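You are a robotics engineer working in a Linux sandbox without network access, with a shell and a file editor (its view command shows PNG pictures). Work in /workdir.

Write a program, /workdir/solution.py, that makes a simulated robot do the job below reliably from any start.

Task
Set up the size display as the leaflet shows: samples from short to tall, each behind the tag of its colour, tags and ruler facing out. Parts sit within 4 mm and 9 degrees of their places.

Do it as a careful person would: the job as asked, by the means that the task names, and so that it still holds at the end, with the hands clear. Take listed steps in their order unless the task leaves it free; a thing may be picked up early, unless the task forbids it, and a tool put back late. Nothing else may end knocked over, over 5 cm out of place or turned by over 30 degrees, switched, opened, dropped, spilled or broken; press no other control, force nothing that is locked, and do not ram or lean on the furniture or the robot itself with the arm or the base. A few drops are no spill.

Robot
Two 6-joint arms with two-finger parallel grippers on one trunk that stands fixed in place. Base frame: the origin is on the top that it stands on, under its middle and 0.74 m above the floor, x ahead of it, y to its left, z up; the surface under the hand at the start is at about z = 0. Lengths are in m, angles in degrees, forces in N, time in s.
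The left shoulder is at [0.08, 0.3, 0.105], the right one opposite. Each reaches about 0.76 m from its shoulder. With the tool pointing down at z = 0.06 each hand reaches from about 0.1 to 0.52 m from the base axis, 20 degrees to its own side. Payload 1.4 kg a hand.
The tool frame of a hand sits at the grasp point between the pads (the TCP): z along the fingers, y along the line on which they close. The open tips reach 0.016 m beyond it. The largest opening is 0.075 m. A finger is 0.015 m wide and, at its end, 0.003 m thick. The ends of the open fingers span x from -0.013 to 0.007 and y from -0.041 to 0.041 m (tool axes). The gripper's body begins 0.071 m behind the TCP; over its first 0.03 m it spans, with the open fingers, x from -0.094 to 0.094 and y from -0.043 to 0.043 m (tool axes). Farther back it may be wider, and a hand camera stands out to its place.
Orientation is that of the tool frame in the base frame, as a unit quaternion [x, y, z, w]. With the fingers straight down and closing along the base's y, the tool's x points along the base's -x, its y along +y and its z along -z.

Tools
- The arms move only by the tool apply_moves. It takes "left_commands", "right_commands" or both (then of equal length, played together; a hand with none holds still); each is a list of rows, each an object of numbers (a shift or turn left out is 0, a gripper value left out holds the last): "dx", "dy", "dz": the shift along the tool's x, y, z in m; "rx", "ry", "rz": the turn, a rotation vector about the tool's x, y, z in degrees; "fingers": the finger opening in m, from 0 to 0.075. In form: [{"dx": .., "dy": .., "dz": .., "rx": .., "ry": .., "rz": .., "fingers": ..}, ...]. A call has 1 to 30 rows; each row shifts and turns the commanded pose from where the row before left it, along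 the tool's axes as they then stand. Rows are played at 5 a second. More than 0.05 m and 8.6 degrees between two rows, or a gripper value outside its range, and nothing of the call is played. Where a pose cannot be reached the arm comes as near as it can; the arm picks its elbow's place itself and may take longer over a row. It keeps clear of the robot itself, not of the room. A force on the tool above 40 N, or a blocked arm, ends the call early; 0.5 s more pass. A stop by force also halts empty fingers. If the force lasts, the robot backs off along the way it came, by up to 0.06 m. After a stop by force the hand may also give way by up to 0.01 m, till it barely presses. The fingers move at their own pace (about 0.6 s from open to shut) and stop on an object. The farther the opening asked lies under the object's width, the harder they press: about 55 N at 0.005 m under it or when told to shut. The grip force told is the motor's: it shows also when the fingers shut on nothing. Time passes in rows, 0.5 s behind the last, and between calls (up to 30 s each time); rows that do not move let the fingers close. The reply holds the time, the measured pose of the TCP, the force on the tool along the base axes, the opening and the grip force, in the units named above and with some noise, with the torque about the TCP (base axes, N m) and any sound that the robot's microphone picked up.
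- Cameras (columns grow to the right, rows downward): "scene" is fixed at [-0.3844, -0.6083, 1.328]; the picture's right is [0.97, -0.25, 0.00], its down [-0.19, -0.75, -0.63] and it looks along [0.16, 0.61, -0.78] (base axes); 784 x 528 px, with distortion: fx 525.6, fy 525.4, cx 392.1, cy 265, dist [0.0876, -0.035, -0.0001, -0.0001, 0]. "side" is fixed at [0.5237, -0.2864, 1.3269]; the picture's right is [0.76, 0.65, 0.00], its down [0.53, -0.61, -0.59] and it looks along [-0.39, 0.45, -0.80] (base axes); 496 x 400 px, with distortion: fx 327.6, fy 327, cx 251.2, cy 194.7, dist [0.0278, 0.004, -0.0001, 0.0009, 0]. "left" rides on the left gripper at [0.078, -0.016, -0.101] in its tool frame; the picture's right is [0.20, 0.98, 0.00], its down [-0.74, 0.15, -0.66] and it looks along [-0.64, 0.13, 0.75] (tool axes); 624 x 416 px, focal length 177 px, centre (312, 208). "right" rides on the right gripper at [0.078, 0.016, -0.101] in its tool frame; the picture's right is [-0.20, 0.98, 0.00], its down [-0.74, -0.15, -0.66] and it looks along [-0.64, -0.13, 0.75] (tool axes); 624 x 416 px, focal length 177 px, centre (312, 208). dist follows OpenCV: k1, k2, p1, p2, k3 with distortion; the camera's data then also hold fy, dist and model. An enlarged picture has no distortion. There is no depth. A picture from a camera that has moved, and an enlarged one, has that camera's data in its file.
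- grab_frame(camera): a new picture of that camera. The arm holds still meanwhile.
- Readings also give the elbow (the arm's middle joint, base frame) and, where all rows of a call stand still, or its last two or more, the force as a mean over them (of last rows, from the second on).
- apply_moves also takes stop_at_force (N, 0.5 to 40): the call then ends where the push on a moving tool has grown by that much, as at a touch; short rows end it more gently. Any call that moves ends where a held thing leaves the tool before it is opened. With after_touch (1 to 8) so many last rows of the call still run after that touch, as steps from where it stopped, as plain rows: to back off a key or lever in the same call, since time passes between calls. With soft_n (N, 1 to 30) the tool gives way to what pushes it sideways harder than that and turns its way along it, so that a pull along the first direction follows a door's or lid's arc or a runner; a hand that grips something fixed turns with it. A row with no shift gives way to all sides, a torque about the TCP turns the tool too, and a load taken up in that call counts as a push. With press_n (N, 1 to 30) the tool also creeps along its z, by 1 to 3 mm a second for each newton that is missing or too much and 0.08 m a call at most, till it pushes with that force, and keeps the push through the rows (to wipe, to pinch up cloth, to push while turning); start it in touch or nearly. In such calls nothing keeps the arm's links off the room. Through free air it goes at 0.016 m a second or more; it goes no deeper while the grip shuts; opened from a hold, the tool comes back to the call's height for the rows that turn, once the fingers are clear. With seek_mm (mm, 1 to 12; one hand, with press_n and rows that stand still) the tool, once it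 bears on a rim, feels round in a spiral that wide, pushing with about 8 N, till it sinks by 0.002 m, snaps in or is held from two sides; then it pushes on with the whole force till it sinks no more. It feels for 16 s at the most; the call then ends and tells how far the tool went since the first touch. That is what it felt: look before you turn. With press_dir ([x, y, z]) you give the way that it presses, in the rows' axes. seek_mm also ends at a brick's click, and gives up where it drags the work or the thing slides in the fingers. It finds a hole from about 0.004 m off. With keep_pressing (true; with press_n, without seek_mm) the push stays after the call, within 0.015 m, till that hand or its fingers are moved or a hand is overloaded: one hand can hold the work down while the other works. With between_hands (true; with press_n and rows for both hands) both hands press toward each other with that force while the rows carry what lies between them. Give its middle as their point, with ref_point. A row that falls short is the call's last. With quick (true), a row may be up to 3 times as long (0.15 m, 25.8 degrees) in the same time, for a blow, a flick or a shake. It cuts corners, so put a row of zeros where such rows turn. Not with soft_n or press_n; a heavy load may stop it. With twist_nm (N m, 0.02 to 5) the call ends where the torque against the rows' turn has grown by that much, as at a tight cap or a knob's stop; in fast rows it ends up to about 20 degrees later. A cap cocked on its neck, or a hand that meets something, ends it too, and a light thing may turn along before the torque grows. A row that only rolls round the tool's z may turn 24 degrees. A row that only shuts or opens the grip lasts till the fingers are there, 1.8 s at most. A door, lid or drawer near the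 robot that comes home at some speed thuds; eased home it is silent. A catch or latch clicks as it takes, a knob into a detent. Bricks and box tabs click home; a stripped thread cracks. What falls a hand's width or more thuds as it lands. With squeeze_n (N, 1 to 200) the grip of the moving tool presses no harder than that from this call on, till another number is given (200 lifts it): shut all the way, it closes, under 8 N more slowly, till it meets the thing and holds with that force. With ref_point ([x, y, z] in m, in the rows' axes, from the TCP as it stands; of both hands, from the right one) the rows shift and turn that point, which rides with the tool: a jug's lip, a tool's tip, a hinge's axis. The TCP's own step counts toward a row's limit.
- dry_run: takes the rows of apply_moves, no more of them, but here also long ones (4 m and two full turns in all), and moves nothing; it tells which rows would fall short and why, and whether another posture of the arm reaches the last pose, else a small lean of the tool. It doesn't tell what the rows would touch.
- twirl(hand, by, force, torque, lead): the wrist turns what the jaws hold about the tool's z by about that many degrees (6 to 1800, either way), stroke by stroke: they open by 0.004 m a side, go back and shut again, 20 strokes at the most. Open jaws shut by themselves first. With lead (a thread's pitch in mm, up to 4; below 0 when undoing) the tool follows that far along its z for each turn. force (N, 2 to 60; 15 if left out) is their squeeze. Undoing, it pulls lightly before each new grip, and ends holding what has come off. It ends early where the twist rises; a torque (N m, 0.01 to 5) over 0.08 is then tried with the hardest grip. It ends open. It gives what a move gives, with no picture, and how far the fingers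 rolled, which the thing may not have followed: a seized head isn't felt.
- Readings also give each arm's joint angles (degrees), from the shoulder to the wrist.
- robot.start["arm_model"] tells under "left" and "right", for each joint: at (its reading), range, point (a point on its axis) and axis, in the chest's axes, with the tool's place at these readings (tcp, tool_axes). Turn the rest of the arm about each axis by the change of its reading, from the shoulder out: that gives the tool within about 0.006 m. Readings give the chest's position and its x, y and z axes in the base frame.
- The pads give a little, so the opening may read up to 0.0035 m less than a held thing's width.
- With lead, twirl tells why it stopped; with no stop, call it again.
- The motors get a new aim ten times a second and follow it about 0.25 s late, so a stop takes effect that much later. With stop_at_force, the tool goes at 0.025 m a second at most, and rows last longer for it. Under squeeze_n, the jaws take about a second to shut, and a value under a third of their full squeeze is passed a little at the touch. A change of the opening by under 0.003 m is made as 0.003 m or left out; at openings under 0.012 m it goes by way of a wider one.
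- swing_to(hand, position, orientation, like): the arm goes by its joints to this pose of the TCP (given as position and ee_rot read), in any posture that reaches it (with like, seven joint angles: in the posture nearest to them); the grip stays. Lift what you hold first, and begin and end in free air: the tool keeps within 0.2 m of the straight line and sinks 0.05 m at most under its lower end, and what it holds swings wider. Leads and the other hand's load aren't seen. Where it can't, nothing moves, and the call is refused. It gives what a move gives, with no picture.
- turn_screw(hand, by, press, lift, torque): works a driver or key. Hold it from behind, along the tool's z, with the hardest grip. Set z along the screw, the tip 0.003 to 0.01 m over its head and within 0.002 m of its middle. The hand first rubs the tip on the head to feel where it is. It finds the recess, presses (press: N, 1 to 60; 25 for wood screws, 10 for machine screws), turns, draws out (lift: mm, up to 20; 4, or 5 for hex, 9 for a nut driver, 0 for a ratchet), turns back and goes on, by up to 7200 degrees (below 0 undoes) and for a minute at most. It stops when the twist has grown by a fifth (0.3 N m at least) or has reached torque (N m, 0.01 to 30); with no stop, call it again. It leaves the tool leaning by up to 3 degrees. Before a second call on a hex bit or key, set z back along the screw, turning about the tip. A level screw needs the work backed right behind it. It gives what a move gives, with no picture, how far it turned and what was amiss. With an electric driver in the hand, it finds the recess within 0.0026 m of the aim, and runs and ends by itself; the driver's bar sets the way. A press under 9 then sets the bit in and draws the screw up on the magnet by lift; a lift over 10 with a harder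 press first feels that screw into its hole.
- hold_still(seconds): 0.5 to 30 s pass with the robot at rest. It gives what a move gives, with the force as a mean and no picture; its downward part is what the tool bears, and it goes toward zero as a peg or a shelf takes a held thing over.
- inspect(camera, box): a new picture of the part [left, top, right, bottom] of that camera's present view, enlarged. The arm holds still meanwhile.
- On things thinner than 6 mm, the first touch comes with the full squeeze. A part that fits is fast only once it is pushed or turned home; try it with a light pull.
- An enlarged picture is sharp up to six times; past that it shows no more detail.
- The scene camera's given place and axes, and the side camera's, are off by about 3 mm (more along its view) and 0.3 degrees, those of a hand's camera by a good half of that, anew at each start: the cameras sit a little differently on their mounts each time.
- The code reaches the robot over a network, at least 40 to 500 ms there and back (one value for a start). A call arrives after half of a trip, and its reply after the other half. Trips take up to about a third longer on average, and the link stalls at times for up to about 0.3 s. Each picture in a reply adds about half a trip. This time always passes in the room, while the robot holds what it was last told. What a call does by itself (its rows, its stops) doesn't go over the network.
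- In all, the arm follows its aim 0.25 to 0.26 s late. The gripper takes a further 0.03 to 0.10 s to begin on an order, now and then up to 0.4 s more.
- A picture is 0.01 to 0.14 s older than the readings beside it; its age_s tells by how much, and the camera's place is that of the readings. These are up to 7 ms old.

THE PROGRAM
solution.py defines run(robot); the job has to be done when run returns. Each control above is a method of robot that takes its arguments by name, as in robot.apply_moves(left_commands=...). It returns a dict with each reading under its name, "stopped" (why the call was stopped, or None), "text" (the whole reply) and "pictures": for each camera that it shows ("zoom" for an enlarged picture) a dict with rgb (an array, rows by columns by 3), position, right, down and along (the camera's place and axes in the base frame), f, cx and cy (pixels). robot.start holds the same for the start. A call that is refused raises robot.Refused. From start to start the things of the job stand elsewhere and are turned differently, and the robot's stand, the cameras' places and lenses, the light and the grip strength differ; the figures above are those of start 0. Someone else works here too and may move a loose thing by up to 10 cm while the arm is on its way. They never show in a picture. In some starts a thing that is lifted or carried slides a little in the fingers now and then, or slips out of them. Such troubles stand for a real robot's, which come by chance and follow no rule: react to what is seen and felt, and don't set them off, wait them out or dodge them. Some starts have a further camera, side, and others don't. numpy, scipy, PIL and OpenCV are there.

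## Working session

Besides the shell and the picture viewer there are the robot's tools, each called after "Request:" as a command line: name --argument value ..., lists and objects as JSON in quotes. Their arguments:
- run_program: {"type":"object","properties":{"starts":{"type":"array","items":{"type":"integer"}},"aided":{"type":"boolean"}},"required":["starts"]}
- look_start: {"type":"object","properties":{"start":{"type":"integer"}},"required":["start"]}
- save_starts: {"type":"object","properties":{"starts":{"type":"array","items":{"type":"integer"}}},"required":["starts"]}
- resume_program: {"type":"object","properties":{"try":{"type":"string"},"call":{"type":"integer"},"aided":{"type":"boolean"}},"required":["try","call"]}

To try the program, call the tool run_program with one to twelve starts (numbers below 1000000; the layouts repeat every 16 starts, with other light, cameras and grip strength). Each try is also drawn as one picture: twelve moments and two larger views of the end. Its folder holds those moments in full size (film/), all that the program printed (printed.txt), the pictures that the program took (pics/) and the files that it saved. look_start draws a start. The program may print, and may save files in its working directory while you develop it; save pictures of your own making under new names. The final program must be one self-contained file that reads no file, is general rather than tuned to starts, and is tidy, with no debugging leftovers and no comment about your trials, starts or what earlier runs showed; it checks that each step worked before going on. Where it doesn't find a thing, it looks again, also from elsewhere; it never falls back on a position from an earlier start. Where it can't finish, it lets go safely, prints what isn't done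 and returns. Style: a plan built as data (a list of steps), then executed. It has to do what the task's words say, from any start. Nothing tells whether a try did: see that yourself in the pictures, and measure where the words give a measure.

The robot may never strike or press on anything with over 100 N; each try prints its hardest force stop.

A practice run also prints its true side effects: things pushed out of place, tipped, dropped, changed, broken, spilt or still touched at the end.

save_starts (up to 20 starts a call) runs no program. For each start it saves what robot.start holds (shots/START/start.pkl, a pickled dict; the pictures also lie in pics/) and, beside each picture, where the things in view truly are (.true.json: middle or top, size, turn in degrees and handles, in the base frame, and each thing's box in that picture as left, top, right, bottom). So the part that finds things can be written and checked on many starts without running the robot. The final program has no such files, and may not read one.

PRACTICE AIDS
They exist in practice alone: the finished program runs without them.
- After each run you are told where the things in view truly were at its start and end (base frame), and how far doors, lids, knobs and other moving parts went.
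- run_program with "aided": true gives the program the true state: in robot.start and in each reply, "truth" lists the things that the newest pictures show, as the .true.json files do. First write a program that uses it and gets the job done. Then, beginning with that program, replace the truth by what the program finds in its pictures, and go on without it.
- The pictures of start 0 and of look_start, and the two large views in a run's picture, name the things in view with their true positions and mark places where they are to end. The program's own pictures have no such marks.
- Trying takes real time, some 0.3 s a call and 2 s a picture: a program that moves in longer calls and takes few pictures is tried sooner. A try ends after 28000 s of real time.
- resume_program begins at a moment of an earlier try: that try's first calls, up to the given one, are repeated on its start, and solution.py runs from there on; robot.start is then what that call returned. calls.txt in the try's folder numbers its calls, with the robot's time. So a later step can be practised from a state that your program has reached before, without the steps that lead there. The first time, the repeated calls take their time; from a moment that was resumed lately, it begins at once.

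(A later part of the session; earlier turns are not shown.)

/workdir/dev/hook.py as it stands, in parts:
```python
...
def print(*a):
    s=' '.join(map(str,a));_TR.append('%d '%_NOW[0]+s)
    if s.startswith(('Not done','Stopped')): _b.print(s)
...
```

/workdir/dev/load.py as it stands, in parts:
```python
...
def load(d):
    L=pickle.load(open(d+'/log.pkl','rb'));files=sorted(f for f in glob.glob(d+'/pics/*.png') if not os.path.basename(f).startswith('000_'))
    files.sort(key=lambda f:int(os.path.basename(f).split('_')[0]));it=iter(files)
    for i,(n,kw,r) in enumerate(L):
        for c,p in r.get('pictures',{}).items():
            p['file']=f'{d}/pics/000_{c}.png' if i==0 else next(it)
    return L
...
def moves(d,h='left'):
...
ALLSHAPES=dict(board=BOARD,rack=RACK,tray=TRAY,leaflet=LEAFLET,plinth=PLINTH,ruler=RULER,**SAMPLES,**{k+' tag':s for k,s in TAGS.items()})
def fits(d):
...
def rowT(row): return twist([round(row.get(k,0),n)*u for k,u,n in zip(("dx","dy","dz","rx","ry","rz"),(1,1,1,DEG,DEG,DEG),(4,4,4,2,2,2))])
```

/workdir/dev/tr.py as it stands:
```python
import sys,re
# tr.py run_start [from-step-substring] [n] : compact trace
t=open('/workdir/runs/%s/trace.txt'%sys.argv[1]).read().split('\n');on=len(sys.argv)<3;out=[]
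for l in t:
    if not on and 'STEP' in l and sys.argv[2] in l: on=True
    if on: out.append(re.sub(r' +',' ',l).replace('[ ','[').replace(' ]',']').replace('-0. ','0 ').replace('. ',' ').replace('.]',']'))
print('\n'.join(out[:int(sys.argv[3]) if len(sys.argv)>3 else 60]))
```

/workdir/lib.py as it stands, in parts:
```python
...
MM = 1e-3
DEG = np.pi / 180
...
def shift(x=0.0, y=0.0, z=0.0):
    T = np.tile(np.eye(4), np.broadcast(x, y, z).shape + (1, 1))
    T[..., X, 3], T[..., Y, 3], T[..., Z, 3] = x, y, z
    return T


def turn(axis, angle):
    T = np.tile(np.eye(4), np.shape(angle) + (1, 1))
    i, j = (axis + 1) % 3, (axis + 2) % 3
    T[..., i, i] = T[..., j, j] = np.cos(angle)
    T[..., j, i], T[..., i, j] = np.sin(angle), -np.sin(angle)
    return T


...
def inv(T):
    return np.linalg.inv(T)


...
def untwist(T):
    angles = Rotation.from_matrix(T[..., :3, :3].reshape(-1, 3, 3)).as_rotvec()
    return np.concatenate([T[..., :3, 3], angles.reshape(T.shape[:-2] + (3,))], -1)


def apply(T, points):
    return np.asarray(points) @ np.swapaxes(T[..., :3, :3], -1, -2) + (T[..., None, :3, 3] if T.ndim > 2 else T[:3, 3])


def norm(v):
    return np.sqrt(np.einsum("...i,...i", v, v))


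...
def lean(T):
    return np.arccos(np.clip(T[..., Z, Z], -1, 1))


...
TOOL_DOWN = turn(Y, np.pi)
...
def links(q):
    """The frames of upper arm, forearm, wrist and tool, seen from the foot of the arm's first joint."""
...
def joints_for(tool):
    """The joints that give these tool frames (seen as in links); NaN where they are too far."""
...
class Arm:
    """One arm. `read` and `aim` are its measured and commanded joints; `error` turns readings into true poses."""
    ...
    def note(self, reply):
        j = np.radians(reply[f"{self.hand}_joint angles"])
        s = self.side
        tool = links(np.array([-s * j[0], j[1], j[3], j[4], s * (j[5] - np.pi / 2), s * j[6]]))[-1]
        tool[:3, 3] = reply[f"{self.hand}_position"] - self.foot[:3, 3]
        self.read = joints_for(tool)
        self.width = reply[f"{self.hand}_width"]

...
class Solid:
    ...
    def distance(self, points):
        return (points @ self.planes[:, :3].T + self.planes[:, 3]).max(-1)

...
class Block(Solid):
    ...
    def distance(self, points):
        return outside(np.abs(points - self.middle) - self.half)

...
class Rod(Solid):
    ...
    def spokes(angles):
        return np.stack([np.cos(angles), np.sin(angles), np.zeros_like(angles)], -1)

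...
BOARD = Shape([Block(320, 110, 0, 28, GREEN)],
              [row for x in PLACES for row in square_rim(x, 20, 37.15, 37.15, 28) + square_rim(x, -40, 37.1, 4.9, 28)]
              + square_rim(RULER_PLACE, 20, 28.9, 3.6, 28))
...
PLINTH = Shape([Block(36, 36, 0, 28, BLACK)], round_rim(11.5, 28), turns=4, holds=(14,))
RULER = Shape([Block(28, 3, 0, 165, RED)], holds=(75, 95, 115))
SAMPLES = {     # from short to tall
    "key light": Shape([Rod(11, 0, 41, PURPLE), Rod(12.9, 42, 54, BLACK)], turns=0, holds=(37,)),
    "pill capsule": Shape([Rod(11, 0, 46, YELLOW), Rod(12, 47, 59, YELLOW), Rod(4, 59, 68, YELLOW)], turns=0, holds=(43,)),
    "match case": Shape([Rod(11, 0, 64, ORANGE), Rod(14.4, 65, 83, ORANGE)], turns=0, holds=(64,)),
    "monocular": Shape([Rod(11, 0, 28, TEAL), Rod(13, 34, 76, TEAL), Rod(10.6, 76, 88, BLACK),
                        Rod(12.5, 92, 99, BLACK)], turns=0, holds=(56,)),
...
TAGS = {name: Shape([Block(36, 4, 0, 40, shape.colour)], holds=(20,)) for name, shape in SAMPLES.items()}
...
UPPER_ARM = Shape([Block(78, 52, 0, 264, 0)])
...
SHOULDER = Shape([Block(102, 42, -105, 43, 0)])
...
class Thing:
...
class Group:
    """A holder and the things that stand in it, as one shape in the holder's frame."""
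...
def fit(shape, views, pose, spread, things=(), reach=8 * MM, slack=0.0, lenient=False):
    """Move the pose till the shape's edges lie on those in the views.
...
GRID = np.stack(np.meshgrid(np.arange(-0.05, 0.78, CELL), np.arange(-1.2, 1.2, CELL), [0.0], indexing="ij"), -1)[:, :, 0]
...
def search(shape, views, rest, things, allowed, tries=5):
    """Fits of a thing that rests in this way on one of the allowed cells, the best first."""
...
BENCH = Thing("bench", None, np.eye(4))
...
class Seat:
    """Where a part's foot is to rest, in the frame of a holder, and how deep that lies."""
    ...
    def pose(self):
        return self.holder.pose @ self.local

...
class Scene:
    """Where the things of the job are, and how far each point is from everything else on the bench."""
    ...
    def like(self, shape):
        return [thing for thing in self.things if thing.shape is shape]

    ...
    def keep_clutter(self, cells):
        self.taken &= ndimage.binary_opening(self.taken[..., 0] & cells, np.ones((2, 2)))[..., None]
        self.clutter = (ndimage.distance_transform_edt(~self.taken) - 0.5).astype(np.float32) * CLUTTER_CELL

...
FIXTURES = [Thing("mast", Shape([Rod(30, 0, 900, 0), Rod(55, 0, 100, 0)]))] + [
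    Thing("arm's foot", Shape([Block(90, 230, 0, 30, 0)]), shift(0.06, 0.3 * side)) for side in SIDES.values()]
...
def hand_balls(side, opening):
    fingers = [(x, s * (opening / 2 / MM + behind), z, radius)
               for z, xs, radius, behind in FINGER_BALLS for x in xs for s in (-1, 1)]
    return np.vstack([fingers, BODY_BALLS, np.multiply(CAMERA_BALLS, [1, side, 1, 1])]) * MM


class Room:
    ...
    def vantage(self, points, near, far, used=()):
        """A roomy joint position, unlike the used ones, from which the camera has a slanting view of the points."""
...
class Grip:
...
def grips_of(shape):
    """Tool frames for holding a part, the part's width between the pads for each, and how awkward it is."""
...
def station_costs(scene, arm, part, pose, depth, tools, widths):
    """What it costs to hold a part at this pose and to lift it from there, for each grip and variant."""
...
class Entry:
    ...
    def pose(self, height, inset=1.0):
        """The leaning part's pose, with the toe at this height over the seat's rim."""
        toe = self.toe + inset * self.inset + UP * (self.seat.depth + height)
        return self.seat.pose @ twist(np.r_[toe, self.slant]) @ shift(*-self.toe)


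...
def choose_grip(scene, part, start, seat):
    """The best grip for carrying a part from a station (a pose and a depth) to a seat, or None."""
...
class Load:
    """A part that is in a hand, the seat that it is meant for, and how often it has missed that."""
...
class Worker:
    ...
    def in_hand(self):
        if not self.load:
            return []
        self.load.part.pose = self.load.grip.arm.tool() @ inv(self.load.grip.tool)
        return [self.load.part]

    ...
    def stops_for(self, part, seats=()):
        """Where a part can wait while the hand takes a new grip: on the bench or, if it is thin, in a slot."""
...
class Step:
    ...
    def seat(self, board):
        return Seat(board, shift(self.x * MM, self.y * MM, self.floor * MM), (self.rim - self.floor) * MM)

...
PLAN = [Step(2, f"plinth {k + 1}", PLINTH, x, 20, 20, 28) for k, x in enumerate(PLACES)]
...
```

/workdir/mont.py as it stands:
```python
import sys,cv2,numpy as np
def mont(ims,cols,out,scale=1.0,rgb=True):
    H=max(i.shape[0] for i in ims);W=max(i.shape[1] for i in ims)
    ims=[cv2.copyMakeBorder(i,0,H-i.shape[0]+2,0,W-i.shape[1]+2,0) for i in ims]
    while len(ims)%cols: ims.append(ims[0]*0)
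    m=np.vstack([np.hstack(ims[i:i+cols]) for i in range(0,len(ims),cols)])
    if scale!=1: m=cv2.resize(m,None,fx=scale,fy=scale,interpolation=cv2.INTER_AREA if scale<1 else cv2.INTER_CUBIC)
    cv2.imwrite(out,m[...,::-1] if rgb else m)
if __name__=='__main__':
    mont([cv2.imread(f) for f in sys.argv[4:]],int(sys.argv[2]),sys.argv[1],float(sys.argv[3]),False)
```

```bash
cd /workdir; python3 dev/tr.py 019_start104 "review" 400 | grep -v -E "^[0-9]+ (over|dip|sway|wall|up|width|land|entry|held|again)" | cut -c1-130 | head -40; cat > dev/t_b.py <<'E'
from load import *
L=load('/workdir/runs/'+sys.argv[1])
class R: start=L[0][2]
a=Arm(R,'left');cmd=links(a.read)[-1]
for i,(n,kw,r) in enumerate(L):
    if n=='dry_run' and 'fall short' in r['text'] and 'left_commands' in kw:
        k=int(re.search(r"fall short: row (\d+)",r['text'])[1]);c=cmd
        for row in kw['left_commands'][:k]: c=c@rowT(row)
        print(i,k,len(kw['left_commands']),(joints_for(c)/DEG).round(),(a.foot@c)[:3,3].round(3),r['text'][:230] if i%4==0 else '')
    if n=='apply_moves' and 'left_commands' in kw:
        for row in kw['left_commands']: cmd=cmd@rowT(row)
E
cd dev; python3 t_b.py 019_start104; python3 t_b.py 019_start98; grep -c sway ../runs/019*/trace.txt ../runs/018*/trace.txt
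```

```text
1396 STEP review
1407 STEP plinth 5
1407 take plinth [137.6 409.6 0.1] left 2.35 24 36 False
1412 see plinth 0.56 40 [-1.2 -0.2 1.8 0 0 0]
1432 see plinth 0.8 72 [1.1 0.2 1 -0.2 -4.4 -0.6]
1432 take plinth [168 575.6 1] left 2.07 8 36 True
1438 see plinth 0.84 76 [-2 0.2 0.3 0 0.1 0.1]
1450 see display board 0.9 145 [-0.8 1.5 -0.2 -0.2 0 -0.8]
1451 see display board 0.91 72 [-0.3 -0.3 0.2 -0.2 -0.2 0.2]
1454 see display board 0.87 69 [0.1 -0.6 0.3 -0.1 -0.1 -0.1]
1463 push [-1.2 -2 -6.7] [7 -7.5 0.2] [0.1 0.7 -0.2 0.5 1.6 -0.5]
1467 home [-0.8 -0.8 -9.2] [-0.2 -0.1 0.4] [-0.3 0 0.3 -1 -0.6 0.2]
1472 see display board 0.93 103 [0.2 0.3 -0.9 0.1 0 0.2]
1472 see plinth 0.96 22 [0.5 0.3 0 0.6 0.1 0]
1472 STEP penlight
1472 take penlight [358.4 143.2 5.1] left 0.91 24 24 True
1479 see penlight 0.84 70 [1.2 -1.5 0.7 -0.1 0 -0]
1492 see display board 0.95 162 [-0.7 -0.6 0.7 0.1 0.1 0.3]
1493 see display board 0.9 144 [0 0.3 0.3 0.2 0 0]
1496 see display board 0.88 134 [-0.2 -0.3 0.3 0.1 -0.1 -0.1]
1500 push [-1.5 2.1 -9.2] [-16.4 1 1.1] [0.2 0.3 0.1 0.6 1 -0.4]
1504 home [-1.1 2.8 -20] [0.6 0.4 0.2] [-0.1 -0.1 1.6 0.2 -1.5 0.5]
1509 see display board 0.67 82 [0.7 -0.2 -0.6 0.1 0 0.1]
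1509 see penlight 0.95 71 [0.5 1.6 -1.3 -0.7 1.6 -0]
1509 STEP ruler
1667 ruler [0.37, 0.28, 0.27, 0.16, 0.15, 0.15, 0.12, 0.11, 0.04, 0.03]
1697 STEP ruler
1700 Not done: ruler, as it is out of reach.

347 13 16 [ 57. -38. 144.  62.  -9. -37.] [0.127 0.404 0.058] 
348 9 12 [ 57. -38. 143.  63.  -9. -38.] [0.127 0.402 0.061] left hand would fall short: row 9, 10 (row 9: the arm would meet the robot's body; short by 0.005 m and 1.0 degrees; no clear posture reaches the last pose from here; it does with the tool turned by [-14.0, -5.0, -3.0] degrees abo
349 9 12 [ 57. -38. 143.  63.  -9. -38.] [0.127 0.402 0.061] 
350 9 12 [ 57. -38. 143.  63.  -9. -38.] [0.127 0.402 0.061] 
351 10 13 [ 62. -43. 146.  60. -15. -41.] [0.136 0.408 0.062] 
352 10 13 [ 62. -43. 146.  60. -15. -41.] [0.136 0.408 0.062] left hand would fall short: row 10, 11 (row 10: the arm would meet the robot's body; short by 0.01 m and 2.0 degrees; no clear posture reaches the last pose from here; it does with the tool turned by [-13.0, -5.0, -6.0] degrees ab
353 10 13 [ 62. -43. 146.  60. -15. -41.] [0.136 0.408 0.062] 
354 10 13 [ 62. -43. 146.  60. -15. -41.] [0.136 0.408 0.062] 
355 9 12 [ 55. -36. 143.  61.  -9. -36.] [0.137 0.409 0.062] 
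356 10 13 [ 54. -36. 143.  61.  -9. -35.] [0.138 0.406 0.061] left hand would fall short: row 10, 11 (row 10: the arm would meet the robot's body; short by 0.012 m and 3.0 degrees; no clear posture reaches the last pose from here; it does with the tool turned by [-14.0, -5.0, -4.0] degrees a
357 10 13 [ 54. -36. 143.  62.  -8. -35.] [0.135 0.405 0.06 ] 
358 9 12 [ 55. -36. 143.  61.  -9. -36.] [0.137 0.409 0.062] 
../runs/019_start104/trace.txt:5
../runs/019_start98/trace.txt:4
../runs/018_start82/trace.txt:1
../runs/018_start83/trace.txt:0
../runs/018_start85/trace.txt:6
../runs/018_start86/trace.txt:17
../runs/018_start88/trace.txt:4
../runs/018_start91/trace.txt:67
```

```bash
cd /workdir/dev; export OMP_NUM_THREADS=1; cat selfcol.py | head -50; cat dry2.py | head -40; cat > t_own.py <<'E'
from load import *
def parts(q,side=1,op=.052):
    hand=hand_balls(side,op);upper,fore,wrist,tool=links(q);foot=shift(.06,.3*side,.105)
    fr=[('upper',UPPER_ARM,upper@shift(.004)),('shoulder',SHOULDER,turn(Z,q[0])@shift(.016))]+[(t.name,t.shape,inv(foot)@t.pose) for t in FIXTURES]
    for n,s,f in fr:
        d=s.distance(apply(inv(f)@tool,hand[:,:3]))-hand[:,3]
        if d.min()<.03: print('  ',n,round(d.min()/MM,1),hand[d.argmin()]/MM)
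for q in ([57,-38,144,62,-9,-37],[62,-43,146,60,-15,-41],[55,-36,143,61,-9,-36]):
    print(q);parts(np.radians(q))
E
python3 t_own.py
```

```text
import sys; sys.path.insert(0,'/workdir')
from lib import *
import pickle,collections
np.set_printoptions(precision=1,suppress=True,linewidth=170)
free,hit,far=pickle.load(open('/workdir/tmp/selfcol.pkl','rb'))
N=pickle.load(open('/workdir/runs/013_start8/notes.pkl','rb'))
free=np.vstack([free]+[n[1] for n in N if n[3]]);hit=np.vstack([hit]+[n[1] for n in N if not n[3]])
F=[(13,(1,8),3,1.5),(3,(-8,8),3.5,2),(-9,(-19,-6,7),4.5,3),(-22,(-30,-12,5),7,6),(-37,(-46,-28,-12,2),10,9),(-58,(-86,-65,-44,-23,-2),14,13)]
def spheres(h): return np.array([(x,s*(h+t),z,r) for z,xs,r,t in F for x in xs for s in(-1,1)]+[(x,y,-80,17) for x in(-80,-55,-30,-5) for y in(-30,0,30)]+[(-44,0,z,36) for z in(-115,-150,-185)]+[(40,-8,-115,15)])*MM
def seg(P,a,b):
    d=b-a;t=np.clip(((P-a)*d).sum(-1)/(d*d).sum(-1),0,1);return norm(P-a-t[...,None]*d)
def box(P,c,h):
    d=abs(P-c)-h;return norm(np.maximum(d,0))+np.minimum(d.max(-1),0)
Q=np.vstack([free,hit]);y=np.r_[np.zeros(len(free)),np.ones(len(hit))]>0
U,Fo,W,T=links(Q);UT=inv(U)@T;YT=turn(Z,-Q[:,0])@T
def dist(x,k,parts=False):
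    x=x*MM;S=np.vstack([spheres(x[19]),x[:4]]);r=S[:,3];A=apply(T[k],S[:,:3])
    d1=box(apply(UT[k],S[:,:3]),[x[4],0,.132],[x[5],x[6],.132])
    d2=box(apply(YT[k],S[:,:3]),[x[7],0,-.1],[x[8],x[9],.1+x[10]])
    d3=seg(A,np.array([-.06+x[11],-.3,-.2]),np.array([-.06+x[11],-.3,.6]))-x[12]
    d4=seg(A,np.array([-.06,-.3,-.2]),np.array([-.06,-.3,-.105+x[13]]))-x[14]
    d5=box(A,[x[15],0,-.2],[x[16],x[17],.095+x[18]])
    D=(np.stack([d1,d2,d3,d4,d5],1)-r)/MM
    return D if parts else D.min((1,2))
x0=np.array([78,-16,-101,30, 0,35,35, 10,45,45,30, 0,35, 40,70, 0,45,100,20, 30.])
al=np.arange(len(Q));d=dist(x0,al);k=np.flatnonzero(y|(d<25))
f=lambda x:np.r_[np.sqrt(np.logaddexp(0,np.where(y[k],1,-1)*dist(x,k)/1.5)*np.where(y[k],2,1)+1e-9),(x-x0)/25]
x=least_squares(f,x0,diff_step=None,x_scale=5,max_nfev=40,loss='soft_l1').x;print(len(k),x)
d=dist(x,al);D=dist(x,al,True)
print('hit d pct',np.percentile(d[y],[5,25,50,75,90,97,100]));print('free d pct',np.percentile(d[~y],[0,.1,.3,1,2,5]))
w=lambda a:tuple(int(v) for v in np.unravel_index(a.argmin(),a.shape))
print(collections.Counter(w(a) for a in D[y]).most_common(14))
for i in np.flatnonzero(y&(d>6))[:12]: print((Q[i]/DEG).round(),d[i].round(),w(D[i]),T[i,:3,3]/MM+[60,300,105])
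print()
for i in np.flatnonzero(~y&(d<-6))[:12]: print((Q[i]/DEG).round(),d[i].round(),w(D[i]),T[i,:3,3]/MM+[60,300,105])
import re
def run(robot):
    arms={h:Arm(robot,h) for h in SIDES}
    for a in arms.values():
        T=a.tool();up=a.solve(shift(z=.03)@T)
        a.travel([up if np.isfinite(up).all() else a.read,np.array([0,-30,90,85,0,0])*DEG],fingers=.05)
    def ok(a,T,f):
        q=a.solve(T)
        if np.isnan(q).any(): return '.'
        mid=np.array([q[0]/DEG,-20,95,80,q[4]/DEG,q[5]/DEG])*DEG
        path=np.vstack([np.linspace(a.aim,mid,6),np.linspace(mid,q,7)[1:]])
        tools=links(path)[-1];steps=untwist(inv(tools[:-1])@tools[1:])
        rows=[dict(zip(("dx","dy","dz","rx","ry","rz"),map(float,s/[1,1,1,DEG,DEG,DEG]))) for s in steps];rows[0]['fingers']=f
        t=robot.dry_run(**{a.hand+'_commands':rows})['text'];good='11 (' not in t
        NOTES.append((a.hand,q,f,good,t));return 'O' if good else 'x'
    for name,x,y,z,yaws,f in [('tag1',.155,.309,.048,(95,-85),.02),('tag1w',.155,.309,.048,(95,),.07),('tag1e',.155,.309,.048,(5,),.046),('tag2',.16,.256,.048,(95,-85),.02),('tag3',.164,.203,.048,(95,-85),.02),
            ('rul',.153,.359,.15,(95,-85,5),.02),('p12',.156,.294,.028,(72,-18,-108),.055),('p5',.15,.364,.028,(116,26,-64),.055),('p3',-.022,.228,.028,(-86,-176,94),.055),
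            ('m4',.133,.232,.07,(-130,-90,-45,0,45),.045),('m5',.087,.04,.07,(-180,-135,-90,-45,0),.045),('p12b',.091,.067,.028,(-26,-116,154),.055)]:
        for yaw in yaws:
            print(name,yaw,''.join(ok(arms['left'],standing(x,y,yaw*DEG,z)@turn(Y,-t*DEG)@TOOL_DOWN,f) for t in range(-60,61,10)))
[57, -38, 144, 62, -9, -37]
   upper 3.0 [  80.  -18. -112.   22.]
   shoulder 3.6 [  40.   -8. -115.   15.]
   arm's foot 21.6 [ 6.  27.5 13.   3. ]
[62, -43, 146, 60, -15, -41]
   upper 2.1 [  60.  -13. -113.   15.]
   shoulder -1.5 [  40.   -8. -115.   15.]
   arm's foot 29.6 [ 6.  27.5 13.   3. ]
[55, -36, 143, 61, -9, -36]
   upper 1.1 [  80.  -18. -112.   22.]
   shoulder 4.4 [  40.   -8. -115.   15.]
   arm's foot 28.7 [ 6.  27.5 13.   3. ]
```

```bash
cd /workdir/dev; export OMP_NUM_THREADS=1; cat >> load.py <<'E'
def notes(d): return pickle.load(open(d+'/notes.pkl','rb'))
def worker_of(d,note,L=None):
    L=L or load(d)
    class R: start=L[0][2]
    w=Worker(R)
    for a,s in zip(w.arms,note['arms']): a.__dict__.update(_c.deepcopy(s));a.command=links(a.aim)[-1]
    S=Scene.__new__(Scene);S.arms=w.arms;S.things=[Thing(n,ALLSHAPES[n],P.copy(),b) for n,P,b in note['things']];S.board=S.things[0];S.doubts=[]
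    sh=GRID[::2,::2].shape[:2]+(50,);S.taken=np.unpackbits(note['taken'])[:np.prod(sh)].reshape(sh)>0;S.keep_clutter(True)
    w.scene=S;w.arm=w.arms[note['arm']=='right']
    if note['load']:
        n,tool,width,h,local,depth=note['load'];w.load=Load(Thing(n,ALLSHAPES[n]),Grip(w.arm,tool,width),Seat(S.like(ALLSHAPES[h])[0] if h else BENCH,local,depth));w.in_hand()
    return w
import copy as _c
E
cat > t_ch.py <<'E'
from load import *
import time
d='/workdir/runs/019_start104';N=notes(d);print([(n['call'],n['tag'][:12]) for n in N])
w=worker_of(d,[n for n in N if n['call']==358 and n['tag']=='choose'][0]);S=w.scene
part=[p for p in S.like(PLINTH) if p.pose[2,3]<.01][0];seat=PLAN[4].seat(S.board)
t=time.time()
for stop in w.stops_for(part):
    a=choose_grip(S,part,(stop.pose,0),seat);b=choose_grip(S,part,(part.pose,0),stop)
    print(stop.pose[:2,3],a and a.cost,b and b.cost,time.time()-t)
tools,widths,awk=grips_of(PLINTH)
c=station_costs(S,w.arms[0],part,part.pose,0,tools,widths);print(np.c_[lean(tools@TOOL_DOWN)/DEG,c][np.isfinite(c).any(1)])
E
python3 t_ch.py
```

```text
[(191, 'choose'), (350, 'the left arm'), (354, 'the left arm'), (358, 'the left arm'), (358, 'choose'), (358, 'choose'), (466, 'the left han'), (576, 'the ruler is'), (869, 'choose'), (1157, 'choose'), (1233, 'the left han'), (1254, 'the pill cap'), (1697, 'choose'), (1697, 'choose')]
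[0.34 0.46] 1.71512838633327 None 0.4924905300140381
[0.34 0.3 ] 1.783932768841479 None 0.9496140480041504
[0.17 0.58] 1.677293410763254 None 1.359943151473999
[0.19 0.03] 1.7607160298270503 None 1.7730495929718018
[[16.     2.027    inf    inf    inf]
 [24.     1.93     inf    inf    inf]]
```

```bash
cd /workdir; python3 dev/tr.py 019_start98 "plinth 3" 32 | cut -c1-150;  python3 dev/tr.py 019_start98 "ruler" 10 | cut -c1-150; cat > dev/t_hi.py <<'E'
from load import *
d='/workdir/runs/'+sys.argv[1];a,b=int(sys.argv[2]),int(sys.argv[3])
for m in moves(d):
    if a<=m['i']<=b: print(m['i'],len(m['aims'])-1,'aim step',((m['aims'][-1]-m['aims'][0])/DEG).round(2),'moved',((m['q']-m['q0'])/DEG).round(2),'lead',((m['aims'][-1]-m['q'])/DEG).round(2))
print((m['q']/DEG).round())
E
cd dev; python3 t_hi.py 019_start104 459 466; python3 t_hi.py 019_start104 1226 1233
```

```text
309 STEP plinth 3
309 take plinth [230.9 405.2 -0.3] left 1.79 8 36 True
315 see plinth 0.79 71 [-0.8 0.4 -0.4 -0.2 0.2 -1.1]
320 land [0.4 -0.2 -0.4 -0.2 -0.2 0.1]
321 width 35.3 36.0
324 held 0.72 50 [-0.5 0.2 -0.2 0.2 0.5 0.1]
324 held 0.52 36 [0 0 0.4 0 -1.2 0.3]
324 held 0.62 43 [0.3 0.2 0 0.1 -2.6 -0.1]
324 held 0.77 53 [0.8 0.1 -0.8 0.1 -1.6 0.1]
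324 held 0.36 17 [-1.1 0.5 4.5 0 -39.7 -0.1]
324 held 0.71 49 [-0.6 0.2 -0.1 0.2 0.8 0]
324 entry 0.19 [18 18 0] [-9 9 0] in tool [0.7 0.7 0.1]
327 see display board 0.89 186 [-0.1 1.3 0.2 0.2 -0.1 -0.2]
328 held 0.83 57 [0.1 0.1 0.1 0.1 -0.3 0]
328 see display board 0.83 94 [-0.1 0.1 0.3 0.1 0 -0.1]
331 held 0.83 57 [0.3 -0.1 0 -0.1 -0.7 0.2]
331 see display board 0.87 98 [0.6 -1.1 0.3 0 0 0.1]
332 over [-4.5 -4.3 1.9] [-9 9.1 0.1] [0.1 0.6 0.4 -0.7 -0.7 -0.3]
333 dip [-5.6 -4 -5.8] [-9 10.2 0.3] [0.1 0.6 0.2 -0.7 -0.7 -0.3]
334 wall [-3.2 -2.6 -7.2] [-8.8 9.8 0.1] [0 0.3 0.4 -1.5 1.8 -0]
335 push [-2.5 -3.2 -7.6] [-8.6 9.5 -0.3] [0.3 0.3 0.1 -2.5 2.4 0.3]
337 up [1.4 0.1 -2.7] [-0.7 -0.2 0.1] [-0.2 0 1.2 -3.3 3 1.1]
338 home [0.5 -0.3 -3.2] [-0.7 -0.1 0.4] [-0.5 1.9 1.6 -0.8 2.3 0.4]
339 wigg [0.1 -0.9 -3.7] [-0.9 0 0.7] [-0.4 2.3 1.9 -0.5 3.1 0.1]
340 wigg [-0.2 -1.1 -4] [-1.2 0.2 1.1] [-0.6 2.7 2.1 -0.3 4 -0.1]
340 TROUBLE the plinth did not go in
342 entry 0.19 [18 18 0] [-9 9 0] in tool [0.7 0.7 0.1]
345 see display board 0.92 196 [-0.2 1.1 -0.4 0.2 -0.1 0]
346 held 0.77 53 [0.5 0 -0.4 0.1 -0.5 0.2]
346 held 0.77 53 [0.6 0 -0.4 0.1 -0.6 0.1]
346 held 0.78 54 [0.6 0 -0.5 0.1 -0.7 0.1]
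346 held 0.75 52 [0.5 0 -0.4 0.1 -0.6 0.1]
650 STEP ruler
650 take ruler [246.7 329 4.1] left 1.45 16 3 True
654 see tag rack 0.85 11 [-0.1 -0.2 0 0 0 -0.1]
654 TROUBLE the tag rack is not where it was
668 again tag rack [0.18, 0.67, 0.67] [0.3 0.1 0.6 0 0 -0.3]
668 take ruler [247.5 328.7 4.7] left 1.46 16 3 True
673 see tag rack 0.92 12 [-0.5 -0.5 0.2 0 0 0]
674 see tag rack 0.92 12 [0 0 0 0 0 -0]
679 land [0 0.3 0.3 -0.1 0 0.1]
680 width 1.9 3.0
459 5 aim step [ 0.75  0.43  2.38 -2.67 -1.66 -0.72] moved [ 0.25  0.5   1.55 -2.25 -0.32 -0.04] lead [ 0.07  0.32  1.   -1.41 -0.58 -0.2 ]
461 4 aim step [ 0.24 -1.02  1.04 -1.48 -0.34  0.01] moved [ 0.07 -0.1   1.6  -2.   -0.19 -0.07] lead [ 0.24 -0.61  0.45 -0.89 -0.73 -0.12]
462 4 aim step [ 0.16 -0.08 -1.38  1.83 -0.15  0.  ] moved [ 0.08  0.02 -0.09  0.17  0.01  0.02] lead [ 0.33 -0.7  -0.85  0.77 -0.89 -0.14]
463 4 aim step [ 0.09 -0.08 -0.34  0.27 -0.17 -0.01] moved [ 0.05  0.   -0.23  0.43 -0.02 -0.04] lead [ 0.37 -0.79 -0.96  0.61 -1.04 -0.1 ]
464 4 aim step [-0.01 -0.09 -0.1  -1.17 -0.14  0.  ] moved [ 0.19 -0.14 -0.34 -0.32 -0.5   0.01] lead [ 0.17 -0.74 -0.72 -0.24 -0.68 -0.11]
465 4 aim step [-0.53  1.3   1.33  0.87  1.43  0.  ] moved [-0.32  0.12  0.11  0.16  0.51  0.01] lead [-0.05  0.44  0.5   0.47  0.24 -0.12]
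466 4 aim step [ 0.01 -1.06 -0.01 -0.   -0.01 -0.01] moved [ 0.03 -0.    0.25  0.36 -0.01 -0.03] lead [-0.07 -0.61  0.25  0.11  0.24 -0.1 ]
[ 59. -30.  90.  85.   0.   1.]
1226 4 aim step [ 0.82 -2.14  2.41 -3.14 -0.01 -1.61] moved [ 0.42 -0.2   1.51 -1.91  0.   -0.72] lead [ 0.28 -1.5   1.01 -1.06 -0.65 -0.52]
1228 4 aim step [ 0.18 -0.26  1.17 -1.43 -0.08 -0.  ] moved [ 0.29 -0.62  1.31 -1.5  -0.3  -0.09] lead [ 0.16 -1.15  0.87 -0.99 -0.43 -0.43]
1229 4 aim step [-0.47  2.17 -1.35  1.45  1.05 -0.01] moved [-0.29  0.23  0.05  0.22  0.3  -0.11] lead [-0.02  0.79 -0.54  0.24  0.32 -0.33]
1230 4 aim step [ 0.23  0.06 -0.09 -0.87  0.16  0.  ] moved [ 0.19  0.19 -0.14 -0.25 -0.   -0.09] lead [ 0.03  0.66 -0.49 -0.37  0.49 -0.24]
1231 4 aim step [-0.31 -1.49  0.9   0.86  0.14  0.92] moved [-0.2  -0.07  0.11  0.07  0.2   0.4 ] lead [-0.08 -0.75  0.3   0.42  0.43  0.29]
1232 4 aim step [-0.    0.01 -0.79 -0.01  0.    0.  ] moved [-0.01 -0.04 -0.19  0.44 -0.    0.01] lead [-0.06 -0.69 -0.3  -0.02  0.43  0.28]
1233 4 aim step [ 0.29  1.41  0.79 -0.86  0.   -0.01] moved [ 0.19  0.13  0.6  -0.83 -0.    0.11] lead [ 0.04  0.59 -0.11 -0.05  0.43  0.15]
[ 59. -30.  90.  85.   0.   1.]
```

```bash
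cd /workdir/dev; export OMP_NUM_THREADS=1; cat > t_ms3.py <<'E'
from load import *
import time
def snap(shape):
    if shape.members[0].shape is not BOARD: return shape
    m=[shape.members[0]]
    for t in shape.members[1:]:
        s=min((s for s in PLAN if s.shape is t.shape),key=lambda s:abs(s.x*MM-t.pose[0,3]));m.append(Thing('p',t.shape,shift(s.x*MM,s.y*MM,s.floor*MM)))
    return Group(m)
for run in sys.argv[1:]:
  F=fits('/workdir/runs/'+run);n=0;t1=0;S0=[];S1=[];out=[]
  for f in F:
    if isinstance(f['shape'],str) or f['shape'][0][0] not in('board','rack') or f['who']!='relocate' or f['call']>1200: continue
    v,shape,things=f['make']();shape=snap(shape);R=[];t=time.time()
    ST=[(0,0,0),(-6,0,0),(6,0,0),(0,-5,0),(0,5,0),(0,0,-4),(0,0,4)]
    for d in ST:
        p=f['start']@shift(*np.array(d)*MM);R.append(fit(shape,[v],p,f['spread'],things,f['reach'],lenient=True))
    t1+=time.time()-t;n+=1;k=int(np.argmax([r.count for r in R]));e=untwist(inv(R[0].pose)@R[k].pose)/U;S0.append(f['support']);S1.append(R[k].support)
    if norm(e[:3])>1.2: out.append('%d %s %s %d/%.2f->%d/%.2f %s'%(f['call'],f['shape'][0][0][0],ST[k],R[0].count,R[0].support,R[k].count,R[k].support,e[:3].round(1)))
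  print(run,n,'t/fit',round(t1/n/7,3),'support',np.percentile(S0,[5,25,50]).round(2),np.percentile(S1,[5,25,50]).round(2));print('\n'.join(out))
E
(python3 t_ms3.py 019_start104 018_start85 > ../tmp/o1.txt &  python3 t_ms3.py 019_start98 018_start86 >../tmp/o2.txt; wait); cat ../tmp/o1.txt ../tmp/o2.txt
```

```text
019_start104 46 t/fit 0.07 support [0.65 0.78 0.86] [0.81 0.91 0.93]
529 b (0, 5, 0) 91/0.95->92/0.96 [0.  0.9 1. ]
535 r (0, 0, -4) 45/1.00->46/1.00 [-0.   0.6 -3.2]
536 r (0, 0, -4) 44/1.00->45/1.00 [-0.2  0.4 -2.1]
550 b (-6, 0, 0) 95/0.88->114/1.00 [-5.2 -0.1 -0.4]
551 b (-6, 0, 0) 77/0.72->110/0.97 [-5.5  0.   0.1]
554 b (-6, 0, 0) 79/0.78->103/0.98 [-5.9  0.4  1.8]
576 b (-6, 0, 0) 51/0.64->77/0.86 [-6.3  0.2  1.1]
1161 r (-6, 0, 0) 115/0.93->117/0.94 [-0.9 -0.2 -1.2]
018_start85 79 t/fit 0.081 support [0.65 0.78 0.9 ] [0.68 0.8  0.9 ]
477 r (0, 0, -4) 111/1.00->113/1.00 [ 1.6  0.1 -2.1]
478 r (0, 0, -4) 110/0.99->111/1.00 [ 0.8  0.  -1.1]
630 r (6, 0, 0) 60/0.61->67/0.68 [ 2.9 -0.1  0.5]
668 b (0, 0, -4) 145/0.85->151/0.84 [ 2.3 -0.2  0.4]
669 b (6, 0, 0) 136/0.73->141/0.78 [ 2.4 -0.3  0.5]
686 b (6, 0, 0) 138/0.73->153/0.83 [1.7 0.  0.4]
019_start98 83 t/fit 0.079 support [0.61 0.78 0.87] [0.68 0.8  0.86]
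592 b (0, 0, -4) 230/0.74->256/0.83 [ 0.4 -0.9 -1.6]
654 r (-6, 0, 0) 11/0.85->18/0.60 [-11.6   1.9   0.3]
673 r (-6, 0, 0) 12/0.92->16/0.55 [-11.8   3.8   0.1]
889 r (0, 0, -4) 44/0.75->45/0.79 [-1.6 -2.  -1.1]
890 r (0, 0, 4) 29/0.59->31/0.65 [-0.  -0.2  3.9]
018_start86 64 t/fit 0.068 support [0.78 0.86 0.92] [0.79 0.86 0.91]
578 r (0, -5, 0) 5/1.00->8/1.00 [-0.1 -4.2  0. ]
599 r (0, 5, 0) 6/1.00->7/0.88 [-0.  5. -0.]
631 b (0, 0, -4) 71/0.53->81/0.60 [-0.5 -0.2 -1.4]
```

```bash
cd /workdir/dev; export OMP_NUM_THREADS=1; cat > t_van.py <<'E'
from load import *
import time
d='/workdir/runs/019_start104';N=notes(d);L=load(d)
print(''.join(dict(dry_run='d',apply_moves='m',inspect='I',grab_frame='G')[l[0]] for l in L[577:620]))
w=worker_of(d,[n for n in N if n['call']==576][0],L);S=w.scene
for thing in (S.like(RULER)[0],S.like(PLINTH)[2],S.like(TAGS['penlight'])[0],S.like(SAMPLES['penlight'])[0]):
  for radius in (.13,.03):
    middle = apply(thing.pose, thing.shape.corners.mean(0));ring = middle + Rod.spokes(np.arange(8) * np.pi / 4) * (radius + thing.shape.radius)
    for floor in (0.13,.1,.05,0):
        room=w.room(w.arm,floor=floor);used=[];t=time.time()
        for _ in range(5):
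            q=room.vantage(np.vstack([middle, (middle + ring) / 2]), 0.16 + radius / 2, 0.27 + radius / 2,used)
            if q is not None: used.append(q)
        print(thing.name,radius,floor,len(used),end=' | ')
    print(round(time.time()-t,1))
E
python3 t_van.py
```

```text
dmdmdmdmGIIdmGIIdmGIIdmGIIdmGIIdmGIIdmGIIdm
ruler 0.13 0.13 0 | ruler 0.13 0.1 5 | ruler 0.13 0.05 5 | ruler 0.13 0 5 | 0.2
ruler 0.03 0.13 0 | ruler 0.03 0.1 5 | ruler 0.03 0.05 5 | ruler 0.03 0 5 | 0.2
plinth 0.13 0.13 0 | plinth 0.13 0.1 5 | plinth 0.13 0.05 5 | plinth 0.13 0 5 | 0.4
plinth 0.03 0.13 0 | plinth 0.03 0.1 5 | plinth 0.03 0.05 5 | plinth 0.03 0 5 | 0.2
penlight tag 0.13 0.13 0 | penlight tag 0.13 0.1 5 | penlight tag 0.13 0.05 5 | penlight tag 0.13 0 5 | 0.4
penlight tag 0.03 0.13 0 | penlight tag 0.03 0.1 5 | penlight tag 0.03 0.05 5 | penlight tag 0.03 0 5 | 0.5
penlight 0.13 0.13 0 | penlight 0.13 0.1 5 | penlight 0.13 0.05 5 | penlight 0.13 0 5 | 0.3
penlight 0.03 0.13 0 | penlight 0.03 0.1 5 | penlight 0.03 0.05 5 | penlight 0.03 0 5 | 0.4
```

```bash
cd /workdir/dev; export OMP_NUM_THREADS=1; cat > t_own2.py <<'E'
from load import *
import collections
free,hit,far=pickle.load(open('/workdir/tmp/selfcol.pkl','rb'))
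N=pickle.load(open('/workdir/runs/013_start8/notes.pkl','rb'))
free=[free]+[n[1] for n in N if n[3]];hit=[hit]+[n[1] for n in N if not n[3]]
for d in glob.glob('/workdir/runs/01[789]_*'):
    L=load(d)
    class R: start=L[0][2]
    a=Arm(R,'left');cmd=links(a.read)[-1]
    for m in moves(d):
        if not m['r']['stopped'] and not any('out of reach' in k for k in m['r']): free.append(m['aims'][-1])
    if '019' in d:
      for i,(n,kw,r) in enumerate(L):
        if n=='dry_run' and 'fall short' in r['text'] and 'left_commands' in kw:
            k=int(re.search(r"fall short: row (\d+)",r['text'])[1]);c=cmd
            for row in kw['left_commands'][:k]: c=c@rowT(row)
            hit.append(joints_for(c))
        if n=='apply_moves' and 'left_commands' in kw:
            for row in kw['left_commands']: cmd=cmd@rowT(row)
free=np.vstack(free);hit=np.vstack(hit);free=free[np.isfinite(free).all(1)]
pickle.dump((free,hit),open('/workdir/tmp/selfcol2.pkl','wb'))
def parts(q,op=.05):
    hand=hand_balls(1,op);upper,fore,wrist,tool=links(q);foot=shift(.06,.3,.105)
    fr=[(UPPER_ARM,upper@shift(.004)),(SHOULDER,turn(Z,q[:,0])@shift(.016))]+[(t.shape,inv(foot)@t.pose) for t in FIXTURES]
    D=np.stack([s.distance(apply(inv(f)@tool,hand[:,:3]))-hand[:,3] for s,f in fr],1)/MM
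    n=len(hand);g=[slice(0,n-22),slice(n-22,n-4),slice(n-4,n-3),slice(n-3,n-2),slice(n-2,n-1),slice(n-1,n)]
    return np.stack([D[:,:,s].min(-1) for s in g],-1)
H,F=parts(hit),parts(free);print(len(H),len(F))
A=['upper','shoulder','mast','foot','foot2'];B=['fingers','body','c0','c1','c2','c3']
for i in range(4):
  for j in range(6):
    h=H[H.reshape(len(H),-1).argmin(1)==i*6+j][:,i,j];f=np.sort(F[:,i,j])
    if len(h) or f[0]<5: print(A[i],B[j],'hits',len(h),np.sort(h)[::-1][:8].round(),'free',f[:8].round())
E
python3 t_own2.py
```

```text
538 17723
upper fingers hits 6 [ -9. -10. -11. -12. -12. -12.] free [-7. -4. -4. -3. -3. -3. -3. -2.]
upper body hits 2 [-19. -20.] free [2. 3. 4. 4. 7. 7. 8. 8.]
upper c1 hits 3 [ -7. -27. -34.] free [1. 3. 6. 6. 6. 7. 7. 7.]
upper c2 hits 1 [-5.] free [-5. -4. -4. -1. -0.  1.  2.  2.]
upper c3 hits 154 [8. 7. 7. 4. 4. 4. 4. 1.] free [-16. -16. -16. -16. -16. -16. -16. -15.]
shoulder fingers hits 171 [22. 20. 13.  7.  3.  3.  3.  2.] free [-18. -16. -16. -15. -15. -15. -14. -14.]
shoulder body hits 31 [ 10.  -0.  -4.  -4.  -7.  -8.  -8. -10.] free [-15. -14.  -9.  -9.  -8.  -8.  -7.  -7.]
shoulder c0 hits 1 [-11.] free [-8. -3. -2.  0.  4.  7.  8.  9.]
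shoulder c1 hits 5 [ 1. -1. -1. -1. -1.] free [-2. -1. -1. -0.  1.  1.  1.  2.]
shoulder c2 hits 0 [] free [-1. -0.  2.  3.  4.  4.  5.  6.]
shoulder c3 hits 9 [ -6.  -9. -10. -13. -16. -18. -25. -38.] free [-16.  -9.  -8.  -8.  -8.  -6.  -5.  -5.]
mast fingers hits 73 [23. 16.  9.  7.  6.  0. -6. -6.] free [-42. -42. -40. -38. -38. -37. -37. -37.]
mast body hits 37 [ -7.  -8. -10. -14. -14. -17. -22. -23.] free [-47. -47. -43. -43. -43. -40. -40. -38.]
mast c0 hits 2 [-22. -36.] free [-27. -11.  -7.  -7.  -4.  -3.  -2.  -1.]
mast c1 hits 1 [-24.] free [-17. -12. -10. -10.  -8.  -7.  -7.  -2.]
mast c2 hits 2 [-29. -32.] free [-37. -25. -22. -20. -14. -13. -12. -11.]
mast c3 hits 5 [-18. -23. -27. -30. -48.] free [-42. -40. -39. -38. -36. -29. -25. -25.]
foot fingers hits 33 [26. 19. 18. 12. 11. 10. 10.  9.] free [-5. -4. -4. -3. -2. -2. -1. -0.]
foot body hits 1 [-24.] free [ 5.  8. 28. 33. 35. 37. 39. 39.]
foot c3 hits 1 [6.] free [ 8.  8.  9. 19. 21. 29. 35. 38.]
```

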